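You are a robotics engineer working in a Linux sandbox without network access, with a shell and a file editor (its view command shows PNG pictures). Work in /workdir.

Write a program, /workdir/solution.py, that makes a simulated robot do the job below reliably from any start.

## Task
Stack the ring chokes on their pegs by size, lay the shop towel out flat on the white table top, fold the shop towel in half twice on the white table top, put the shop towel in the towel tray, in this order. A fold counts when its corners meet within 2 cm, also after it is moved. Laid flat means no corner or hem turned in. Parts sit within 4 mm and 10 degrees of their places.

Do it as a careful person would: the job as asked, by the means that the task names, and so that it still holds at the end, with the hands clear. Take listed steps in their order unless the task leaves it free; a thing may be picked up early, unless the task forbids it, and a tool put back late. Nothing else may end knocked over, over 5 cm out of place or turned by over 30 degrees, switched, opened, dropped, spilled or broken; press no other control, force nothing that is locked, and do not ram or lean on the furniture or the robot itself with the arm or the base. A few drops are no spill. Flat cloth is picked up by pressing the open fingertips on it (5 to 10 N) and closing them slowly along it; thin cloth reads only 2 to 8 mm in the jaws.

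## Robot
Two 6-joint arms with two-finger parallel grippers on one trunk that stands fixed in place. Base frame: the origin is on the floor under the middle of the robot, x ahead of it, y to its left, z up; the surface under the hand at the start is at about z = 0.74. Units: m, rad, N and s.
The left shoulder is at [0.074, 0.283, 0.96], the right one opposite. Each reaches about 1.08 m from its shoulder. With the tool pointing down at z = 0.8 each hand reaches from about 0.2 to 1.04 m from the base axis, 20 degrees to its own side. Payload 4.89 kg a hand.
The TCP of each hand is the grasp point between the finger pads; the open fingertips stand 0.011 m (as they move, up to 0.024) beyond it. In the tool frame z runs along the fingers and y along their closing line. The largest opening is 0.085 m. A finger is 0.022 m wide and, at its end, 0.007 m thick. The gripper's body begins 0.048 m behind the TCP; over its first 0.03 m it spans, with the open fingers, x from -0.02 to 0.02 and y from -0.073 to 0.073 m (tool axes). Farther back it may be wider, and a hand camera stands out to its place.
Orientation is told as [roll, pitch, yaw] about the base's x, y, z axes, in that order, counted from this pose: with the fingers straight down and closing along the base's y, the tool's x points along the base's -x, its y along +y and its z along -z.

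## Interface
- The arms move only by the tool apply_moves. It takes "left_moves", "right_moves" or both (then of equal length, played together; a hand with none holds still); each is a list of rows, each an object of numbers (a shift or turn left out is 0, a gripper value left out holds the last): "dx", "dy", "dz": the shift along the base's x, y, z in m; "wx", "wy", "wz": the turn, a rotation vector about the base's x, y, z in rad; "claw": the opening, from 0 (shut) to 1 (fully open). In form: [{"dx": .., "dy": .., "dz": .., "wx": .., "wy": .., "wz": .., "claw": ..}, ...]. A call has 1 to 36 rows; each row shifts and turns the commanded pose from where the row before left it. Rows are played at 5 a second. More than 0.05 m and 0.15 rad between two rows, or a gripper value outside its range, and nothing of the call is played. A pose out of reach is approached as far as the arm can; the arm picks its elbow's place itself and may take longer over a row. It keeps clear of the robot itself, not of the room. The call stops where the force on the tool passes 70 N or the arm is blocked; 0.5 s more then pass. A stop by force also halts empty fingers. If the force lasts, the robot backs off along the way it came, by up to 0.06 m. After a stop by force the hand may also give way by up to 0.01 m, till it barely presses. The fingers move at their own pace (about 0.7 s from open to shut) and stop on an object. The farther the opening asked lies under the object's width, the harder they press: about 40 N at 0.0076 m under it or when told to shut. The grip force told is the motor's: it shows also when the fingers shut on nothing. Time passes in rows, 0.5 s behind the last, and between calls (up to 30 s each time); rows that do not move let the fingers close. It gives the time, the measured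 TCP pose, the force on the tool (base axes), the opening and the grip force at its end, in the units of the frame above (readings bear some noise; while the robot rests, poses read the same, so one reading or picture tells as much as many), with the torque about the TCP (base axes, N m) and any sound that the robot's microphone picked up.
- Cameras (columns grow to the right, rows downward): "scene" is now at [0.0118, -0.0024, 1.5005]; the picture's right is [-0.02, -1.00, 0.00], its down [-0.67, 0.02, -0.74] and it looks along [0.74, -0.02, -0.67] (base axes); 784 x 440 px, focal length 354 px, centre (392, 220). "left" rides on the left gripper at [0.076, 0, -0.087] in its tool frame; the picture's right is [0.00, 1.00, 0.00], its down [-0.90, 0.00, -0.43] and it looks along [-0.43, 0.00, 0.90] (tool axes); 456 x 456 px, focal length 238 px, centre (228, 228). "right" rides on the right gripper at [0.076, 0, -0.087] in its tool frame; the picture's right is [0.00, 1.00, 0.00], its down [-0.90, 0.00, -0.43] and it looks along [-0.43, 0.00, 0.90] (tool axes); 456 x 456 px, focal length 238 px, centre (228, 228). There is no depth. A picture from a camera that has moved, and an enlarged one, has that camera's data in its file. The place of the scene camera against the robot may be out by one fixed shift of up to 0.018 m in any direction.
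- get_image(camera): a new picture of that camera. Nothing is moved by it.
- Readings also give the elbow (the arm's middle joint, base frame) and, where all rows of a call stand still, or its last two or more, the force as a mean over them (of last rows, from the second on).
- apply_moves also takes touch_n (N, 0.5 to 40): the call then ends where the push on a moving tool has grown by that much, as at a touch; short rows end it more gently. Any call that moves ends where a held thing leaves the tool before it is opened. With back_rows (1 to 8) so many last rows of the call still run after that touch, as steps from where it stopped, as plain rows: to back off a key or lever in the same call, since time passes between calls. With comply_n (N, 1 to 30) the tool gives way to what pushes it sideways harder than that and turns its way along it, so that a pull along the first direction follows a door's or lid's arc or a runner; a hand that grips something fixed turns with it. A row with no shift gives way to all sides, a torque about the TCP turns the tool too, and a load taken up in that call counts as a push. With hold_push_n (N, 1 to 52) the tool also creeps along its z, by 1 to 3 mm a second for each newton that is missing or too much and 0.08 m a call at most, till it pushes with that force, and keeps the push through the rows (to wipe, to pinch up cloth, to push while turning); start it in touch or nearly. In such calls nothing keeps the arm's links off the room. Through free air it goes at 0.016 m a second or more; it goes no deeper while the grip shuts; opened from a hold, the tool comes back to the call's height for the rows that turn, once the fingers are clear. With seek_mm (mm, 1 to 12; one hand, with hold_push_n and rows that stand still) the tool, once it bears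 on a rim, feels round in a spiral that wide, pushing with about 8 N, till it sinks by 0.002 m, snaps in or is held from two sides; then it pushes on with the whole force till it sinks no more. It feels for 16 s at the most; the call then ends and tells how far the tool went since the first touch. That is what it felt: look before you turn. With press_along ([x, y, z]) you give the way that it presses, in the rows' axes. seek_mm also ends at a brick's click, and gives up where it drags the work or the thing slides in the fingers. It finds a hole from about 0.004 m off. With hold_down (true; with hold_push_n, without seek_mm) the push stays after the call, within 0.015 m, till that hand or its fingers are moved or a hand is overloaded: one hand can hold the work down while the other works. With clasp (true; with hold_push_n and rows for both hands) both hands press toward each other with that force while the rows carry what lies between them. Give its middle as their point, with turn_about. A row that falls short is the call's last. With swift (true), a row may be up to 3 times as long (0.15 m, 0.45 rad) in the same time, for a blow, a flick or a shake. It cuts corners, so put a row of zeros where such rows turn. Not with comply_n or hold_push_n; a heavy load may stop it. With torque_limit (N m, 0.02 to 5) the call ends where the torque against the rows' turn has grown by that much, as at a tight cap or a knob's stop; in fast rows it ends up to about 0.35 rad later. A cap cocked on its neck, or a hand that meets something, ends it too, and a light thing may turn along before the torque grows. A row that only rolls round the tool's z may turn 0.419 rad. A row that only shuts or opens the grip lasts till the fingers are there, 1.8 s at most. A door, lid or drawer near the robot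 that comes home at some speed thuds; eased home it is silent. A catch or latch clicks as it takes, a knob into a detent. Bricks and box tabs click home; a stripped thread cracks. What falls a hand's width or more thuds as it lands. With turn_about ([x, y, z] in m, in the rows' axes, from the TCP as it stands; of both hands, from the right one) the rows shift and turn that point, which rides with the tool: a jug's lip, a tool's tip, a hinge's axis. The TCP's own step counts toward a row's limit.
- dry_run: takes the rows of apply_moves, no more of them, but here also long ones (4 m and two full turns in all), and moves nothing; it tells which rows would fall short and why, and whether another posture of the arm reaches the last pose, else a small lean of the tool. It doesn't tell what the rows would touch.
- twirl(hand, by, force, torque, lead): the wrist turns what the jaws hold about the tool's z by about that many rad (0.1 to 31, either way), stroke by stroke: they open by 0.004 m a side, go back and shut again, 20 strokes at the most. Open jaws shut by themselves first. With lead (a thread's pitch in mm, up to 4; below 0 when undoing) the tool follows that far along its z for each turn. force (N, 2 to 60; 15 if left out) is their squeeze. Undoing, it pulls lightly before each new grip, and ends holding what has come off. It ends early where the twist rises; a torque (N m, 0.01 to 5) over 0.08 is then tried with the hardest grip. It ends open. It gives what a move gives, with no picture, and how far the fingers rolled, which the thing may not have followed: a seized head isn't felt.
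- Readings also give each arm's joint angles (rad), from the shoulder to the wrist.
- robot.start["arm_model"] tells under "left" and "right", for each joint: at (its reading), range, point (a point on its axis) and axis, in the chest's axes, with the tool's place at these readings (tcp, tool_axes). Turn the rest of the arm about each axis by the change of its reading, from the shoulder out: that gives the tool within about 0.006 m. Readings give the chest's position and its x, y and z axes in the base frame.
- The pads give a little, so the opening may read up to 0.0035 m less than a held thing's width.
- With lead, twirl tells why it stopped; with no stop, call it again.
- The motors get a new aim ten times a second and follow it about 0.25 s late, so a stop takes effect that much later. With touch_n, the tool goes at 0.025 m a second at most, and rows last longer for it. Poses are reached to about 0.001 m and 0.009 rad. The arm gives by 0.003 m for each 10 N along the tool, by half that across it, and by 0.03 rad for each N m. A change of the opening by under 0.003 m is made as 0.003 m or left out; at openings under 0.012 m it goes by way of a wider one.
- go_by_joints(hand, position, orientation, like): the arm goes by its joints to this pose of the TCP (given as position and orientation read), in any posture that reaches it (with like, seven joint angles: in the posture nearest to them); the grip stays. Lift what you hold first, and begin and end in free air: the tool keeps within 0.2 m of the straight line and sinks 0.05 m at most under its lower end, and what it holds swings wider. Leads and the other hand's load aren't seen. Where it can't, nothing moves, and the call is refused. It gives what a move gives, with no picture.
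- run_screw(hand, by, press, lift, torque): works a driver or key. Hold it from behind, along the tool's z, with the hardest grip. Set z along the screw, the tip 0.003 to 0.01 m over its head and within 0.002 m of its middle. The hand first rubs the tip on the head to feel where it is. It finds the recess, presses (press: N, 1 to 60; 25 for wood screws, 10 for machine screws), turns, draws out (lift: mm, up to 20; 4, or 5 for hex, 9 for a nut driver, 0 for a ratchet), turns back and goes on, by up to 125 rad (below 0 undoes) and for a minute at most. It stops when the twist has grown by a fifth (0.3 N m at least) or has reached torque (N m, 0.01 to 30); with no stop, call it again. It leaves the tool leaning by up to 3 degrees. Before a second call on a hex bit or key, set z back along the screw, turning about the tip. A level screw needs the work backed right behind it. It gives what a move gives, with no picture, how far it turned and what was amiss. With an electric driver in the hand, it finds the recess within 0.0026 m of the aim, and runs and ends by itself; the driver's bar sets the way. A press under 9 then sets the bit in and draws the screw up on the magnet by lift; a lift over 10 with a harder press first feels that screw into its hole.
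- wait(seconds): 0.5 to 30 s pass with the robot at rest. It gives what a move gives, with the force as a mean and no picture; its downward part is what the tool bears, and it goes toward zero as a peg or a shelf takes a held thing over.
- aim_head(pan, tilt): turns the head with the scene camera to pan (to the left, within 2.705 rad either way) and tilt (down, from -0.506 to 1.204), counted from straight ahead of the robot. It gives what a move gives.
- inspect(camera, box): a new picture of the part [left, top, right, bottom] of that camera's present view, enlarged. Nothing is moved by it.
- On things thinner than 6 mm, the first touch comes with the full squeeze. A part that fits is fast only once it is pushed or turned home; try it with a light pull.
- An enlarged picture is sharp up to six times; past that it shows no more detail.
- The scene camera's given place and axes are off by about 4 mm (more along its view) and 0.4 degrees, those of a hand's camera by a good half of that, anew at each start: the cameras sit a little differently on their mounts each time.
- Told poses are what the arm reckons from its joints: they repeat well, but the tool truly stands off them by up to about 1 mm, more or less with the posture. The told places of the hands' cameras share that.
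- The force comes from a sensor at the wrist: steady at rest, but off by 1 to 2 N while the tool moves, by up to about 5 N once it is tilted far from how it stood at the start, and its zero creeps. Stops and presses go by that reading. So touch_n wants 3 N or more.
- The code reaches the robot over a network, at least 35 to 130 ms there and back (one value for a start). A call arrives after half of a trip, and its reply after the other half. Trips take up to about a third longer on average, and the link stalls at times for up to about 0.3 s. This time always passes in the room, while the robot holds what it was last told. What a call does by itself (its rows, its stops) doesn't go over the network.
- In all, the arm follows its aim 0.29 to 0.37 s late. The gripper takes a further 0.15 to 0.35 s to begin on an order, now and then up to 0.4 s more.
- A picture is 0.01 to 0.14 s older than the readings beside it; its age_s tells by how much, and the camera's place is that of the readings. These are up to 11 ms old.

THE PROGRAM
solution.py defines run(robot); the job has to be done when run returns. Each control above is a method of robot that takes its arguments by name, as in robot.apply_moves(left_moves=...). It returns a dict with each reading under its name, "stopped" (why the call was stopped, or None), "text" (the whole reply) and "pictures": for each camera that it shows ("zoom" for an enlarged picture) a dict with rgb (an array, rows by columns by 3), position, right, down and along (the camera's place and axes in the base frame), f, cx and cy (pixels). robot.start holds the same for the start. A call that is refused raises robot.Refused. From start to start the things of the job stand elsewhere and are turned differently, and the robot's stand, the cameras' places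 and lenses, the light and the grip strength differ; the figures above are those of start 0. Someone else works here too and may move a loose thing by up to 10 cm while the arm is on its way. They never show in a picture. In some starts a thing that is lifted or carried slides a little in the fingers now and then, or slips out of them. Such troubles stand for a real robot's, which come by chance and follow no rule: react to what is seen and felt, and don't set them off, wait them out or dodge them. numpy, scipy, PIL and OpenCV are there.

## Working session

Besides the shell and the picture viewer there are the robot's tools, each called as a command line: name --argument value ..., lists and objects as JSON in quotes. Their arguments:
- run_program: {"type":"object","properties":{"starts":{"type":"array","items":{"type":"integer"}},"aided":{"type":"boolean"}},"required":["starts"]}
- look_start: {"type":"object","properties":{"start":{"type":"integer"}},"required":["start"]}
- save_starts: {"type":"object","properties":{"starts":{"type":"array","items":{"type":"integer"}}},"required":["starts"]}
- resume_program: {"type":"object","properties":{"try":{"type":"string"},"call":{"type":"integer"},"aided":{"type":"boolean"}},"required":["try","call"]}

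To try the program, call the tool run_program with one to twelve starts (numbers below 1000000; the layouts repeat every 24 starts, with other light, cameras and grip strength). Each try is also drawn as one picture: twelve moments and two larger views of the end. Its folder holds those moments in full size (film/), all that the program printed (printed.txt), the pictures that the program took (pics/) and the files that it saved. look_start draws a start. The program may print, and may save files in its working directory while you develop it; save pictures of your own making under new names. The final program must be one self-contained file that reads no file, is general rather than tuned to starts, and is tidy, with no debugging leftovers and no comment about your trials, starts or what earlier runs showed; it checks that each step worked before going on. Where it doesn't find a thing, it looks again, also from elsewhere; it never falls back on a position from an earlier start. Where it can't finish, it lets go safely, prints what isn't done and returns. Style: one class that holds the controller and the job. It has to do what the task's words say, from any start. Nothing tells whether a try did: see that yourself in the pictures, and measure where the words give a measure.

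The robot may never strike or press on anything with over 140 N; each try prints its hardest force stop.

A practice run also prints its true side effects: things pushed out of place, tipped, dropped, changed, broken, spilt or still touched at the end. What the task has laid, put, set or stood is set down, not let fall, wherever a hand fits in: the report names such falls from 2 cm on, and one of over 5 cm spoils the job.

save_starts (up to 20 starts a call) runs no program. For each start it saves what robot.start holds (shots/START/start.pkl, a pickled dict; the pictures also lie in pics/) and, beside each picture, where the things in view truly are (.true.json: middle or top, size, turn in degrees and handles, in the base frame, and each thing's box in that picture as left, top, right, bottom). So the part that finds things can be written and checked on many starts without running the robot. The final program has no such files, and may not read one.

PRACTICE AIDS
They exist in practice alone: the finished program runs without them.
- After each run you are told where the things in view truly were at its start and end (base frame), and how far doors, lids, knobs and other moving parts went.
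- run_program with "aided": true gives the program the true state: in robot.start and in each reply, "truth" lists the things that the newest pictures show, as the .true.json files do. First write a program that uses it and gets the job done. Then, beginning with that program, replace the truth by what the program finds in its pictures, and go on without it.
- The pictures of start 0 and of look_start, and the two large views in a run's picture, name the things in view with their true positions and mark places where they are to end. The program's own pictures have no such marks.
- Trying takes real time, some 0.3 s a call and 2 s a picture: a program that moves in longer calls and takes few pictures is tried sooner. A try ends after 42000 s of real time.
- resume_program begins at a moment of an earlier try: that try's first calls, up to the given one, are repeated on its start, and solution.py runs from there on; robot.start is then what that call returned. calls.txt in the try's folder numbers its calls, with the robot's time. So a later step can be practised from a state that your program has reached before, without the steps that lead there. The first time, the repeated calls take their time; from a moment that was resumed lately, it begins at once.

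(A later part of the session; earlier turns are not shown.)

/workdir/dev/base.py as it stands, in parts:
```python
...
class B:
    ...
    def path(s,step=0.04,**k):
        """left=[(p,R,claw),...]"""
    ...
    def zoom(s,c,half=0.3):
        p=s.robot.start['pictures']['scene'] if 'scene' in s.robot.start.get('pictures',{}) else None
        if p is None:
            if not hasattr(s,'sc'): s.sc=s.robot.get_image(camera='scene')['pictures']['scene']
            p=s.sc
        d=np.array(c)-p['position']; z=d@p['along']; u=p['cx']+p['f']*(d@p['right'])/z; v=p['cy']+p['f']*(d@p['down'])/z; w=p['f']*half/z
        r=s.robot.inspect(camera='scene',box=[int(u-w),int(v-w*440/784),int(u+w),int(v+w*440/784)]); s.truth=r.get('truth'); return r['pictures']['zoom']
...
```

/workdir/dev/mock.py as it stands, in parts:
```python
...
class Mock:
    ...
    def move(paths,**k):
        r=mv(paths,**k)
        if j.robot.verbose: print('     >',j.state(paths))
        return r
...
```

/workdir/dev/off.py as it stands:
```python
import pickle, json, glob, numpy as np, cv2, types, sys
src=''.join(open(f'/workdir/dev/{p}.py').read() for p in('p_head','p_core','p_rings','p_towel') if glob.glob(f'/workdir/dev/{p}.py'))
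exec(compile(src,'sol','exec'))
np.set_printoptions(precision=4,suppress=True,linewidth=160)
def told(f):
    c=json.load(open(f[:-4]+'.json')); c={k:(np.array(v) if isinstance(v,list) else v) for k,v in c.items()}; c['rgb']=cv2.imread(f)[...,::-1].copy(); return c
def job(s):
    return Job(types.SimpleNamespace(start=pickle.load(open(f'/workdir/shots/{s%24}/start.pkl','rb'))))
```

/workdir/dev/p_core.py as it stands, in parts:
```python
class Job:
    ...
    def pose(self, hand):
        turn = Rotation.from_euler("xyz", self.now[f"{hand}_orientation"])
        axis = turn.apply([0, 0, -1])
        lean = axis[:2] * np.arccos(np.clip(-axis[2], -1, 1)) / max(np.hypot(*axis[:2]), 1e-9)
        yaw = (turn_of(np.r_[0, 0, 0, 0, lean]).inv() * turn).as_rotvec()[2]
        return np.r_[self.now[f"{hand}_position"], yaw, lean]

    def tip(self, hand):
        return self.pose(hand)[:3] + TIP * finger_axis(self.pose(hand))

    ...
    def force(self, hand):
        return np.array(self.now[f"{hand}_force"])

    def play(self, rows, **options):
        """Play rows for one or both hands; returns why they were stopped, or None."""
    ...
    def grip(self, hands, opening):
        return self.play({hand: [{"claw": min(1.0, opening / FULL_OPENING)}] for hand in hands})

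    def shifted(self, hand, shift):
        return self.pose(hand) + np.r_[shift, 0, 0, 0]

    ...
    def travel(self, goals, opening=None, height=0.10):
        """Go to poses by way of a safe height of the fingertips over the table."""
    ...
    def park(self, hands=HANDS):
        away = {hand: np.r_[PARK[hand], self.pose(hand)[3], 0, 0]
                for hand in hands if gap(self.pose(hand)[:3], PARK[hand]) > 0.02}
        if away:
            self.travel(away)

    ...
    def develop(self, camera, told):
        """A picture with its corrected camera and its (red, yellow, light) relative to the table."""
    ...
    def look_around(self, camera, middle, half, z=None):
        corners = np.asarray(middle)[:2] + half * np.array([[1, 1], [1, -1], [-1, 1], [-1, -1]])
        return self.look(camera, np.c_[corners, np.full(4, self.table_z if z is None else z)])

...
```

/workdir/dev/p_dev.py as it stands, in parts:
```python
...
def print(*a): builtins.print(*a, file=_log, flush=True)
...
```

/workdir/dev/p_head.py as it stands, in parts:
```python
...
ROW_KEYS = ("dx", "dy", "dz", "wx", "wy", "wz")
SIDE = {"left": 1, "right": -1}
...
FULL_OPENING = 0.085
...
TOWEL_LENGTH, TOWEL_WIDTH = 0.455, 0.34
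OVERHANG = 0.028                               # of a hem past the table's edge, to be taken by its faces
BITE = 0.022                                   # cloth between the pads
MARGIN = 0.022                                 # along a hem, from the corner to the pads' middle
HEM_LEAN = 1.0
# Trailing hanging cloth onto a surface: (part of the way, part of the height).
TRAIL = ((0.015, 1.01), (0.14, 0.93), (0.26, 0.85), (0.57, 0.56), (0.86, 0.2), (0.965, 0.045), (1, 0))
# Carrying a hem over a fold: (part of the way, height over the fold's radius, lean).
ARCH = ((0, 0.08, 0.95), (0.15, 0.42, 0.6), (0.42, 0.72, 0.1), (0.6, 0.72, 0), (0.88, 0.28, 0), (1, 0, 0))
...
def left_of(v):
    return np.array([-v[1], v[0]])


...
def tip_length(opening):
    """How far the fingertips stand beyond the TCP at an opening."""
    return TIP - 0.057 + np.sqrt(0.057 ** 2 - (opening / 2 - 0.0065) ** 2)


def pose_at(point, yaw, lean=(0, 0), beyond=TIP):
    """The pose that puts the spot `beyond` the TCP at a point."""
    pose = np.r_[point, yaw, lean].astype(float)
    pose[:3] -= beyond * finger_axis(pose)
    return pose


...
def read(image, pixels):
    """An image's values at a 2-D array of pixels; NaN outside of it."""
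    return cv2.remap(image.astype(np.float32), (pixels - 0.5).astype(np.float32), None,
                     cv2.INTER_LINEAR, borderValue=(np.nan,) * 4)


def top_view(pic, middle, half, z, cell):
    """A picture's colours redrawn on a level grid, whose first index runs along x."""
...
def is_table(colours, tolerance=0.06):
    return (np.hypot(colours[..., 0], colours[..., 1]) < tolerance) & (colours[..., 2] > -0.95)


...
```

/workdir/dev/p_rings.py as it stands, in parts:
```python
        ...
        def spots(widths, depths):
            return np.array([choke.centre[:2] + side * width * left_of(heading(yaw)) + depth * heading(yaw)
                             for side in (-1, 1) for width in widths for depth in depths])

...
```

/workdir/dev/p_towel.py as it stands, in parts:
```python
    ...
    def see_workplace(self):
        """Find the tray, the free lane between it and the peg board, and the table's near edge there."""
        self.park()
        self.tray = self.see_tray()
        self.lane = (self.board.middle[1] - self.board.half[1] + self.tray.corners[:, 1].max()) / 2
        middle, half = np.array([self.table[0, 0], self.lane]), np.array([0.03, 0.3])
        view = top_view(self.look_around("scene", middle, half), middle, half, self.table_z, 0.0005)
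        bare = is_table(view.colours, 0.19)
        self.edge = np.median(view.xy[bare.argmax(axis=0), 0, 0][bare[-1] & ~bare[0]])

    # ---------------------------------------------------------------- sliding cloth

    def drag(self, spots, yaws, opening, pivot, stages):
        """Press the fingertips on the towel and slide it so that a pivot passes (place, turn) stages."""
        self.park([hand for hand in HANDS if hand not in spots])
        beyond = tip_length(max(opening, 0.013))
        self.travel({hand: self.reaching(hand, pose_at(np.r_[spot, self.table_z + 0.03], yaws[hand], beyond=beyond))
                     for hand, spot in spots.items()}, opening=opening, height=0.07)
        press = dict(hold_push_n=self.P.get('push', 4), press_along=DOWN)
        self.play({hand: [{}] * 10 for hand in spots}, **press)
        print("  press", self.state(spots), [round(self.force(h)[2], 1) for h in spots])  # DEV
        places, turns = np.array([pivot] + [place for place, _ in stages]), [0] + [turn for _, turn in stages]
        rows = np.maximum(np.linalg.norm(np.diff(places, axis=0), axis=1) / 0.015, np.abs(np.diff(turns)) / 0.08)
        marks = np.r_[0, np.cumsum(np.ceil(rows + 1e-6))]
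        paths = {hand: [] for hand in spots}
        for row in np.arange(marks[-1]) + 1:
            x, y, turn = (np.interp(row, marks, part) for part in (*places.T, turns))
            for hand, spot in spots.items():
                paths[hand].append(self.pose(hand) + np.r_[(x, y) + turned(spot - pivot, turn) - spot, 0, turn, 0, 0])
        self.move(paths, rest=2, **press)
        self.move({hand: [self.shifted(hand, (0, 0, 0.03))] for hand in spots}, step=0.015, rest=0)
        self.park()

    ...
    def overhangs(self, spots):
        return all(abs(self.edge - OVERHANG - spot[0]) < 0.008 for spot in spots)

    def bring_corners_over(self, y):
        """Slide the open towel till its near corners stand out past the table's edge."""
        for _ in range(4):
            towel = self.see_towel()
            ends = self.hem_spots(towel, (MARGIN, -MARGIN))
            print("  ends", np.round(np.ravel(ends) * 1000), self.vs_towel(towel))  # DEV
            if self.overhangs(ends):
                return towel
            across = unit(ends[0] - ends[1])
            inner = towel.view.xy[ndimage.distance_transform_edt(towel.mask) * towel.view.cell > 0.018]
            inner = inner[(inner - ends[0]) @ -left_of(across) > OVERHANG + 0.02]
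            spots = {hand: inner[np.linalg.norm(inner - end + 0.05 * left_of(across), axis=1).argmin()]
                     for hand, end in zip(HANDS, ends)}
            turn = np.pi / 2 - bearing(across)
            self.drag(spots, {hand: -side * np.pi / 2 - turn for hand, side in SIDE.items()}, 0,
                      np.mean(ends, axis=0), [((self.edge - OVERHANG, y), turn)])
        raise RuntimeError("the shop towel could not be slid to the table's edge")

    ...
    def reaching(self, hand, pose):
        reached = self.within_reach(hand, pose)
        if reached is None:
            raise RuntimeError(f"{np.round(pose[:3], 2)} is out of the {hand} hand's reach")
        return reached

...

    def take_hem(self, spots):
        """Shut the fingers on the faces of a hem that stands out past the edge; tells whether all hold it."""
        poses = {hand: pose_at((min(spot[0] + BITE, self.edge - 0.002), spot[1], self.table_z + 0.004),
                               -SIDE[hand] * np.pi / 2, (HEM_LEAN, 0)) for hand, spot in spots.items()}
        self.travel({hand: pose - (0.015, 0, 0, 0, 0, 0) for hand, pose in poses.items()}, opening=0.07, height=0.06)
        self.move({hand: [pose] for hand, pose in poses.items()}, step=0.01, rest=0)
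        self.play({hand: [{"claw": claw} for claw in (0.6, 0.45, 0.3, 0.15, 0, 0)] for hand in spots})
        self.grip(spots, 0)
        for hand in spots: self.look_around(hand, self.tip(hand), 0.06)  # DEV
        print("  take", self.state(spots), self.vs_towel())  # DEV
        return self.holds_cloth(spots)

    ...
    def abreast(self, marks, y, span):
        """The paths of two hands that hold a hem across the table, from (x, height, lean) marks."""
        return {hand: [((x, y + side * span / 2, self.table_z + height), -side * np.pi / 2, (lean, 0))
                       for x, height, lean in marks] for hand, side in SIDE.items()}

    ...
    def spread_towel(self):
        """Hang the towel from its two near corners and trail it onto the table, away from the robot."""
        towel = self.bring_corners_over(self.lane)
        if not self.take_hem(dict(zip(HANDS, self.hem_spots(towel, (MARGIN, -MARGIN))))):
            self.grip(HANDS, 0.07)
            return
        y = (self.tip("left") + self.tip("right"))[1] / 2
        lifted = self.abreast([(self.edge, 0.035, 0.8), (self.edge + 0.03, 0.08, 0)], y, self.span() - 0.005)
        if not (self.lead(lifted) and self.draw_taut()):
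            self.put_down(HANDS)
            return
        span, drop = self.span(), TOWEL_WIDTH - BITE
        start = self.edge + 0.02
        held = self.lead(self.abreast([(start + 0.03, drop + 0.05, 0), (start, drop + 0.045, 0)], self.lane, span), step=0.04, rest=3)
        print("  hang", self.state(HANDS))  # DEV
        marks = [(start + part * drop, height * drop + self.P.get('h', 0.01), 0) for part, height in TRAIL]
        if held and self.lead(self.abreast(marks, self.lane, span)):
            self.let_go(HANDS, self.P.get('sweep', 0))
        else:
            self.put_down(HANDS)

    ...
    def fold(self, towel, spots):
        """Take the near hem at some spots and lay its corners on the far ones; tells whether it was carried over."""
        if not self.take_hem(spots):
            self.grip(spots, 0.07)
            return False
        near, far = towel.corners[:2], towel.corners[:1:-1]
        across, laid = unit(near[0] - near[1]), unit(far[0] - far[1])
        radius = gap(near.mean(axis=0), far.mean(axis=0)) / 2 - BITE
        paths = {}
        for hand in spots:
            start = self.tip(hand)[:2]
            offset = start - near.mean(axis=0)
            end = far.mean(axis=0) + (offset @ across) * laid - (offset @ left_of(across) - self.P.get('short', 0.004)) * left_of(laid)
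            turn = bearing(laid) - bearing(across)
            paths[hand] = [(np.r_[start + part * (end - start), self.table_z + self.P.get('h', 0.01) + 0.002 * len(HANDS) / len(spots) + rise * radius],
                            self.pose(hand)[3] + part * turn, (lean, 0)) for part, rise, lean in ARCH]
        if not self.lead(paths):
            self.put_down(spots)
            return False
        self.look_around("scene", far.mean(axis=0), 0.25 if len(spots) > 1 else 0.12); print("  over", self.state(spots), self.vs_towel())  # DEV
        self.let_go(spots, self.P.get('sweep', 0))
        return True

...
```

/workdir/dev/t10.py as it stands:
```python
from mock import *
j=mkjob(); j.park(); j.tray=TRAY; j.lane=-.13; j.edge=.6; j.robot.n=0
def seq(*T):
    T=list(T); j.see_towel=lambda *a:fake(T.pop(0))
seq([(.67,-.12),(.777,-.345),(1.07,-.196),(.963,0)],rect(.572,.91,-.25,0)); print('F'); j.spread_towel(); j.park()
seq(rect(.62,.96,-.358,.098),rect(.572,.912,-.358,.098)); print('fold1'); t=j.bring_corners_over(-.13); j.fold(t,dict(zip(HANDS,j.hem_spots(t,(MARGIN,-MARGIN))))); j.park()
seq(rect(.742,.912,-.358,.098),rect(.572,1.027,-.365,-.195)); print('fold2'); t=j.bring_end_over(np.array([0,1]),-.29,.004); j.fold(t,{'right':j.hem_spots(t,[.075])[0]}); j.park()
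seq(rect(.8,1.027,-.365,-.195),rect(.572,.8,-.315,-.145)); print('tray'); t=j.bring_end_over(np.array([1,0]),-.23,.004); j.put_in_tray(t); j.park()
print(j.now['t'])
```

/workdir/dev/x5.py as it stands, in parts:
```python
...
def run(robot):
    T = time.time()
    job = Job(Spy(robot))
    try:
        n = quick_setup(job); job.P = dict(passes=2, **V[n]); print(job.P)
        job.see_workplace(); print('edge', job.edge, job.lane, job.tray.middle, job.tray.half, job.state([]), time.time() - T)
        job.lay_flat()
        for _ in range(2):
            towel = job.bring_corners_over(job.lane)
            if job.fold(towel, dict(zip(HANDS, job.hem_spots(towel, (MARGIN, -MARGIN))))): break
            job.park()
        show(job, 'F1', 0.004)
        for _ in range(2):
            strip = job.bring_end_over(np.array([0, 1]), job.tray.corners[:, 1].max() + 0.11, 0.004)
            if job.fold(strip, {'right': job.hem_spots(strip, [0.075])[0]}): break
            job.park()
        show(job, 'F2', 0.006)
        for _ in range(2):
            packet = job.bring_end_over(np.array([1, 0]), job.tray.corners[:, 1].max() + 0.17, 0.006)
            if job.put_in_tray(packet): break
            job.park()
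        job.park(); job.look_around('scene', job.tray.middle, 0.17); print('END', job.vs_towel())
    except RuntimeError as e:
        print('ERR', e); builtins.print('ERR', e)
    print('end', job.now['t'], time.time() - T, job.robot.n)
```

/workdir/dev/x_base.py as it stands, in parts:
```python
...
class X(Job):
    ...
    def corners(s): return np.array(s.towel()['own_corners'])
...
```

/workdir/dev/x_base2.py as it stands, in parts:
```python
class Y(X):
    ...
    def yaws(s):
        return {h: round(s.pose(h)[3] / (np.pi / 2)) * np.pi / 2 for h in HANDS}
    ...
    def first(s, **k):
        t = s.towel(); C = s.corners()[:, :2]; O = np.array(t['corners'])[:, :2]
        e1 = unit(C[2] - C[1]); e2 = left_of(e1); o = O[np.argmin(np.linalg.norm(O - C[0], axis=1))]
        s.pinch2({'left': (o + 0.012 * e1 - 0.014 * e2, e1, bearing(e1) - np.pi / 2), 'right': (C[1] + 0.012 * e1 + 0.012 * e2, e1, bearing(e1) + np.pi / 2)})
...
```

View /workdir/dev/v.png

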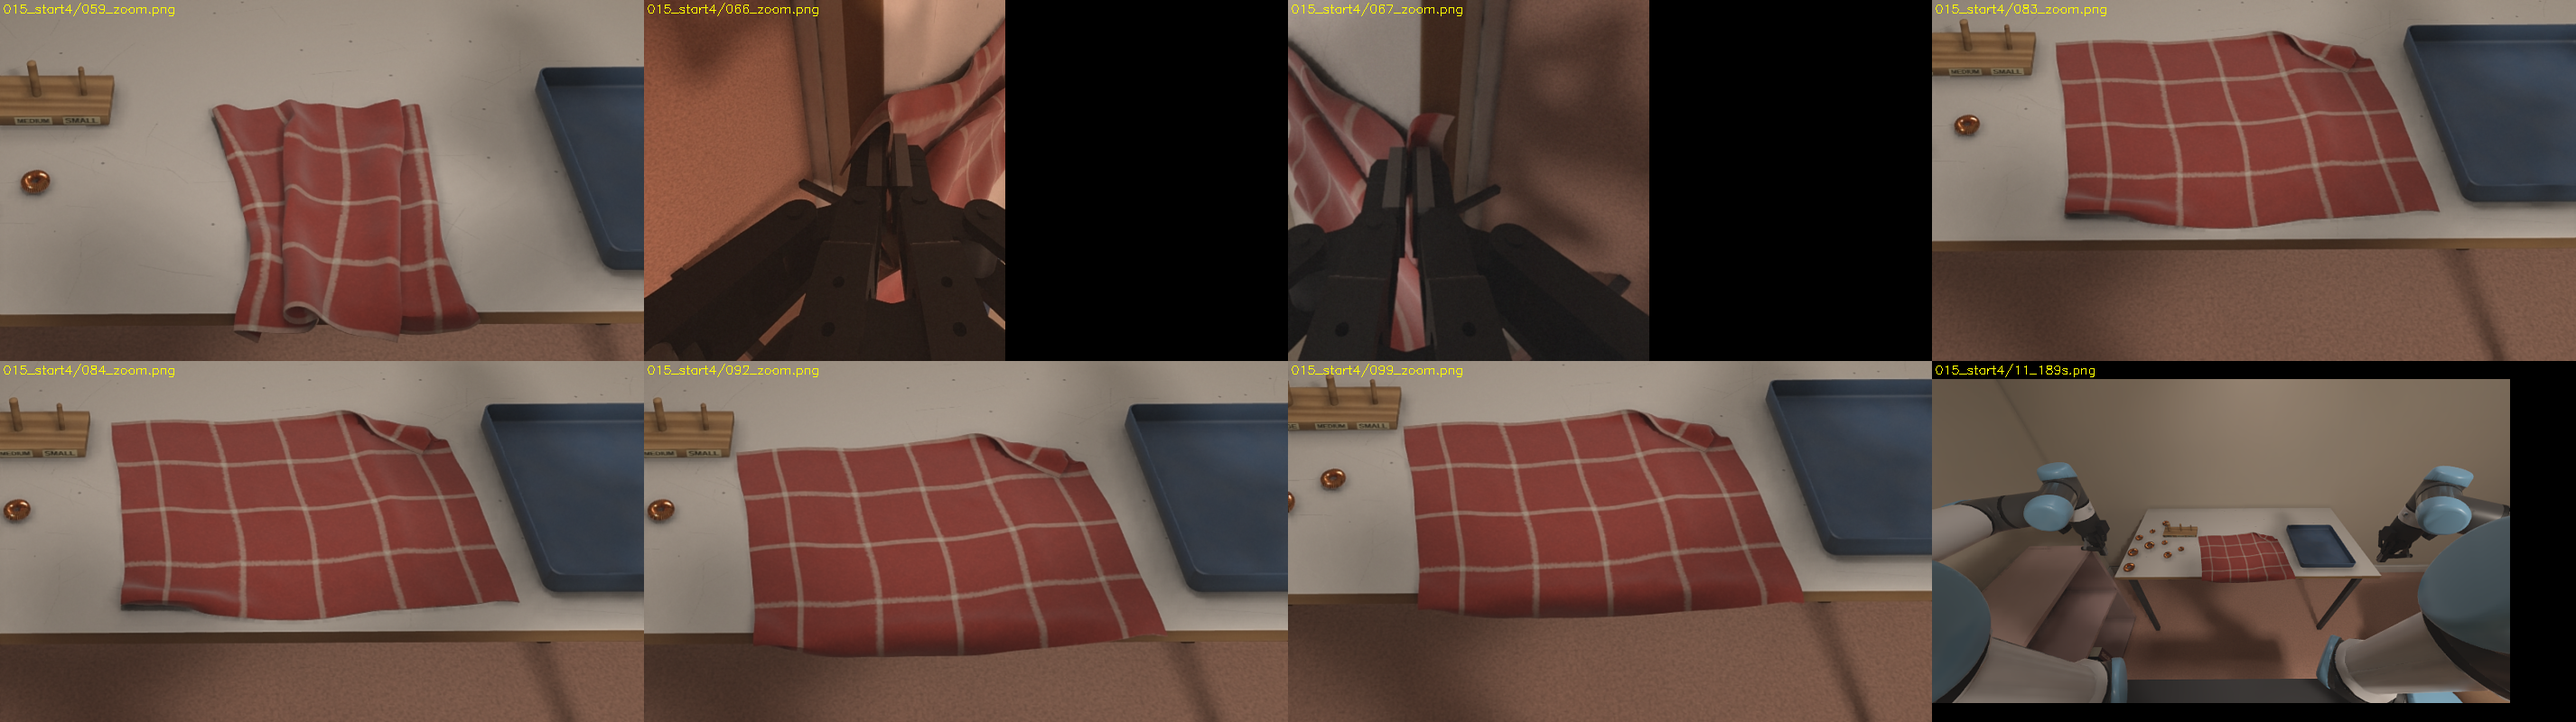

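```bash
cd /workdir
python3 - <<'E'
t=open('dev/p_towel.py').read()
a=t.index("        bare = is_table(view.colours, 0.19)"); b=t.index("    # ---------------------------------------------------------------- sliding cloth")
t=t[:a]+'''        yellow = np.nanmedian(view.colours[..., 1], axis=1)
        self.edge = view.xy[np.flatnonzero(yellow > yellow.max() / 2)[-1], 0, 0] + view.cell / 2

    def feel_edge(self):
        """Touch the table's edge with a lower finger, beside the tray, where no cloth hangs."""
        y = self.tray.corners[:, 1].max()
        self.travel({"right": self.hem_pose("right", (self.edge - 0.012, y), -UNDER_HEM)}, opening=HEM_OPENING, height=0.06)
        if not self.move({"right": [self.shifted("right", (0.025, 0, 0))]}, step=0.002, touch_n=3):
            raise RuntimeError("the table's edge was not felt where it was seen")
        self.felt_edge = self.pose("right")[0] - self.hem_pose("right", (0, y), 0)[0]
        print("  felt", self.felt_edge, self.edge, self.force("right"))  # DEV
        self.move({"right": [self.shifted("right", (-0.01, 0, 0))]}, rest=0)

'''+t[b:]
t=t.replace("self.travel({hand: self.reaching(hand, pose_at(np.r_[spot, self.table_z + 0.03], yaws[hand], beyond=beyond))\n                     for hand, spot in spots.items()}, opening=opening, height=0.07)",
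"self.travel({hand: self.reaching(hand, pose_at(np.r_[spot, self.table_z + 0.03], yaws[hand], beyond=beyond))\n                     for hand, spot in spots.items()}, opening=opening, height=0.07)\n        self.move({hand: [self.shifted(hand, (0, 0, -0.025))] for hand in spots}, step=0.01, rest=0)")
t=t.replace("self.play({hand: [{}] * 10 for hand in spots}, **press)","self.play({hand: [{}] * 6 for hand in spots}, **press)").replace("self.P.get('push', 4)","self.P.get('push', 5)")
t=t.replace("abs(self.edge - OVERHANG - spot[0]) < 0.008","abs(self.edge - OVERHANG - spot[0]) < 0.0045")
t=t.replace("OVERHANG + 0.02]","OVERHANG + 0.012]").replace("end + 0.05 * left_of(across)","end + 0.035 * left_of(across)").replace("towel.view.cell > 0.018]","towel.view.cell > 0.016]")
a=t.index("    def take_hem(self, spots):"); b=t.index("        for hand in spots: self.look_around(hand")
t=t[:a]+'''    def hem_pose(self, hand, spot, height, opening=HEM_OPENING):
        """The pose, leaned to take a hem, that has its lower fingertip at some height over a spot."""
        lean = self.P.get('lean', HEM_LEAN)
        middle = np.r_[spot, self.table_z + height] + opening / 2 * np.array([np.cos(lean), 0, np.sin(lean)])
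        return pose_at(middle, -SIDE[hand] * np.pi / 2, (lean, 0), tip_length(max(opening, 0.013)))

    def take_hem(self, spots):
        """Lift an overhanging hem on the lower fingers and shut the upper ones on it; tells whether all hold it."""
        def poses(*marks):
            return {hand: [self.hem_pose(hand, (self.felt_edge + x, spot[1]), *mark) for x, *mark in marks]
                    for hand, spot in spots.items()}

        self.travel({hand: path[0] for hand, path in poses((-0.035, -UNDER_HEM)).items()}, opening=HEM_OPENING, height=0.06)
        deep = self.P.get('deep', 0)
        self.move(poses((-0.0025, -UNDER_HEM), (-0.0025, 0.005), (deep, 0.008)), step=0.008)
        for hand in spots: self.look_around(hand, self.tip(hand), 0.06)  # DEV
        shut = poses((deep, 0.008, 0))
        rows = {hand: [dict(zip(ROW_KEYS, map(float, (shut[hand][0] - self.pose(hand))[:3] / 6)), claw=float(opening / FULL_OPENING))
                       for opening in np.linspace(HEM_OPENING, 0, 7)[1:]] for hand in spots}
        self.play(rows)
        self.grip(spots, 0)
'''+t[b:]
t=t.replace("lifted = self.abreast([(self.edge, 0.035, 0.8)","lifted = self.abreast([(self.edge + 0.005, 0.035, 0.8)")
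# the bite is what the overhang gave
t=t.replace("offset = start - near.mean(axis=0)","offset = start - near.mean(axis=0) + (self.edge - self.felt_edge, 0)")
open('dev/p_towel.py','w').write(t)
h=open('dev/p_head.py').read()
h=h.replace("OVERHANG = 0.028 ","OVERHANG = 0.020 ").replace("BITE = 0.022 ","BITE = 0.020 ").replace("HEM_LEAN = 1.0\n","HEM_LEAN = 1.0\nHEM_OPENING = 0.056\nUNDER_HEM = 0.026                              # how far below the table's top the lower finger comes in\n")
open('dev/p_head.py','w').write(h)
x=open('dev/x5.py').read()
x=x[x.index("def run"):]
x='''V = {0: dict(h=.01, w=.05), 1: dict(h=.016, w=.05, deep=.008), 2: dict(h=.007, w=.05, deep=.015), 3: dict(h=.01, w=.03, sweep=.02, lean=1.12), 4: dict(h=.01, w=.07, push=8, lean=1.12, deep=.008),
     5: dict(h=.01, w=.05, push=3, m3=.05), 6: dict(h=.016, w=.03, m3=.085, lean=.9), 8: dict(h=.01, w=.05, sweep=.02, t3=.3, deep=.008)}
'''+x.replace("job.see_workplace(); ","job.see_workplace(); job.feel_edge(); job.park(); ")
open('dev/x5.py','w').write(x)
x=open('dev/t10.py').read().replace("j.edge=.6;","j.edge=j.felt_edge=.6;").replace(".572",".58").replace("1.027","1.035").replace(".912",".92")
open('dev/t10.py','w').write(x)
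E
python3 dev/t10.py | grep -v -e '  press' -e '  take' -e '  over' -e taut -e '\[500, 420, 996\]' -e '\[460, -550, 996\]' | head -12
cat > dev/t11.py <<'E'
from off import *
import re
for s in (0,1,3,23,5,15):
    L=open(f'runs/013_start{s}/log.txt').read(); m=re.search(r"^\{'left.*\}",L,re.M).group(0)
    j=job(s); j.table=np.array([[.6,-.77],[1.18,.51]]); j.develop('scene',j.scene); j.mount={k:np.array(v)/1000 for k,v in eval(m,{'array':np.array}).items()}
    f=sorted(glob.glob(f'runs/013_start{s}/pics/*zoom.png'))[-8 if s in (0,1,3) else -3]
    pic=j.develop('scene',told(f)); out=[]
    for y in (.1,-.13,-.36):
        view=top_view(pic,(.6,y),(.03,.1),.74,.0005); yellow=np.nanmedian(view.colours[...,1],axis=1)
        out.append(view.xy[np.flatnonzero(yellow > yellow.max() / 2)[-1], 0, 0] + view.cell / 2)
    print(s,np.round(out,4))
E
python3 dev/t11.py
```

```text
F
  ends [ 681. -143.  766. -322.] 
     > l:[712, -127, 770] yaw-1.13 lean[0. 0.] r:[798, -307, 770] yaw2.01 lean[0. 0.]
     > l:[712, -127, 745] yaw-1.13 lean[0. 0.] r:[798, -307, 745] yaw2.01 lean[0. 0.]
     > l:[615, -30, 745] yaw-1.57 lean[0. 0.] r:[615, -230, 745] yaw1.57 lean[0. 0.]
     > l:[615, -30, 775] yaw-1.57 lean[0. 0.] r:[615, -230, 775] yaw1.57 lean[0. 0.]
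  ends [ 580.  -23.  580. -228.] 
     > l:[584, -23, 735] yaw-1.57 lean[1. 0.] r:[584, -228, 735] yaw1.57 lean[ 1. -0.]
     > l:[619, -23, 769] yaw-1.57 lean[1. 0.] r:[619, -228, 769] yaw1.57 lean[1. 0.]
     > l:[630, -25, 820] yaw-1.57 lean[-0.  0.] r:[630, -225, 820] yaw1.57 lean[-0. -0.]
     > l:[630, 112, 820] yaw-1.57 lean[-0.  0.] r:[630, -363, 820] yaw1.57 lean[-0. -0.]
     > l:[630, 110, 820] yaw-1.57 lean[-0.  0.] r:[630, -361, 820] yaw1.57 lean[-0. -0.]
0 [0.5882 0.5862 0.5858]
1 [0.5918 0.5908 0.5892]
3 [0.5892 0.5868 0.5842]
23 [0.5912 0.5918 0.5912]
5 [0.5902 0.5918 0.5928]
15 [0.5882 0.5878 0.5878]
```

```bash
cd /workdir && ls && ls dev && wc -l dev/p_*.py && cat dev/mk.sh
```

```text
__pycache__
dev
pics
runs
shots
solution.py
start0
base.py
cat.py
col.py
e1.py
e2.py
e3.py
e4.py
ik.py
kin.py
m0.png
m1.png
m_all.py
m_rings.py
mk.sh
mock.py
mont.py
off.py
old_towel_pinch.py
p_core.py
p_dev.py
p_head.py
p_rings.py
p_towel.py
sum1.py
t1.py
t10.py
t11.py
t2.py
t3.py
t4.py
t5.py
t6.py
t7.py
t8.py
t9.py
tv.py
v.png
v2.png
x1.py
x2.py
x3.py
x4.py
x5.py
x_base.py
x_base2.py
x_quick.py
  237 dev/p_core.py
   44 dev/p_dev.py
  202 dev/p_head.py
  392 dev/p_rings.py
  313 dev/p_towel.py
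 1188 total
#!/bin/bash
# mk.sh main.py : dev build with logging
cd /workdir/dev; cat p_head.py p_core.py p_rings.py $(ls p_towel.py p_main.py 2>/dev/null) p_dev.py "$@" > ../solution.py; python3 -m py_compile ../solution.py
```

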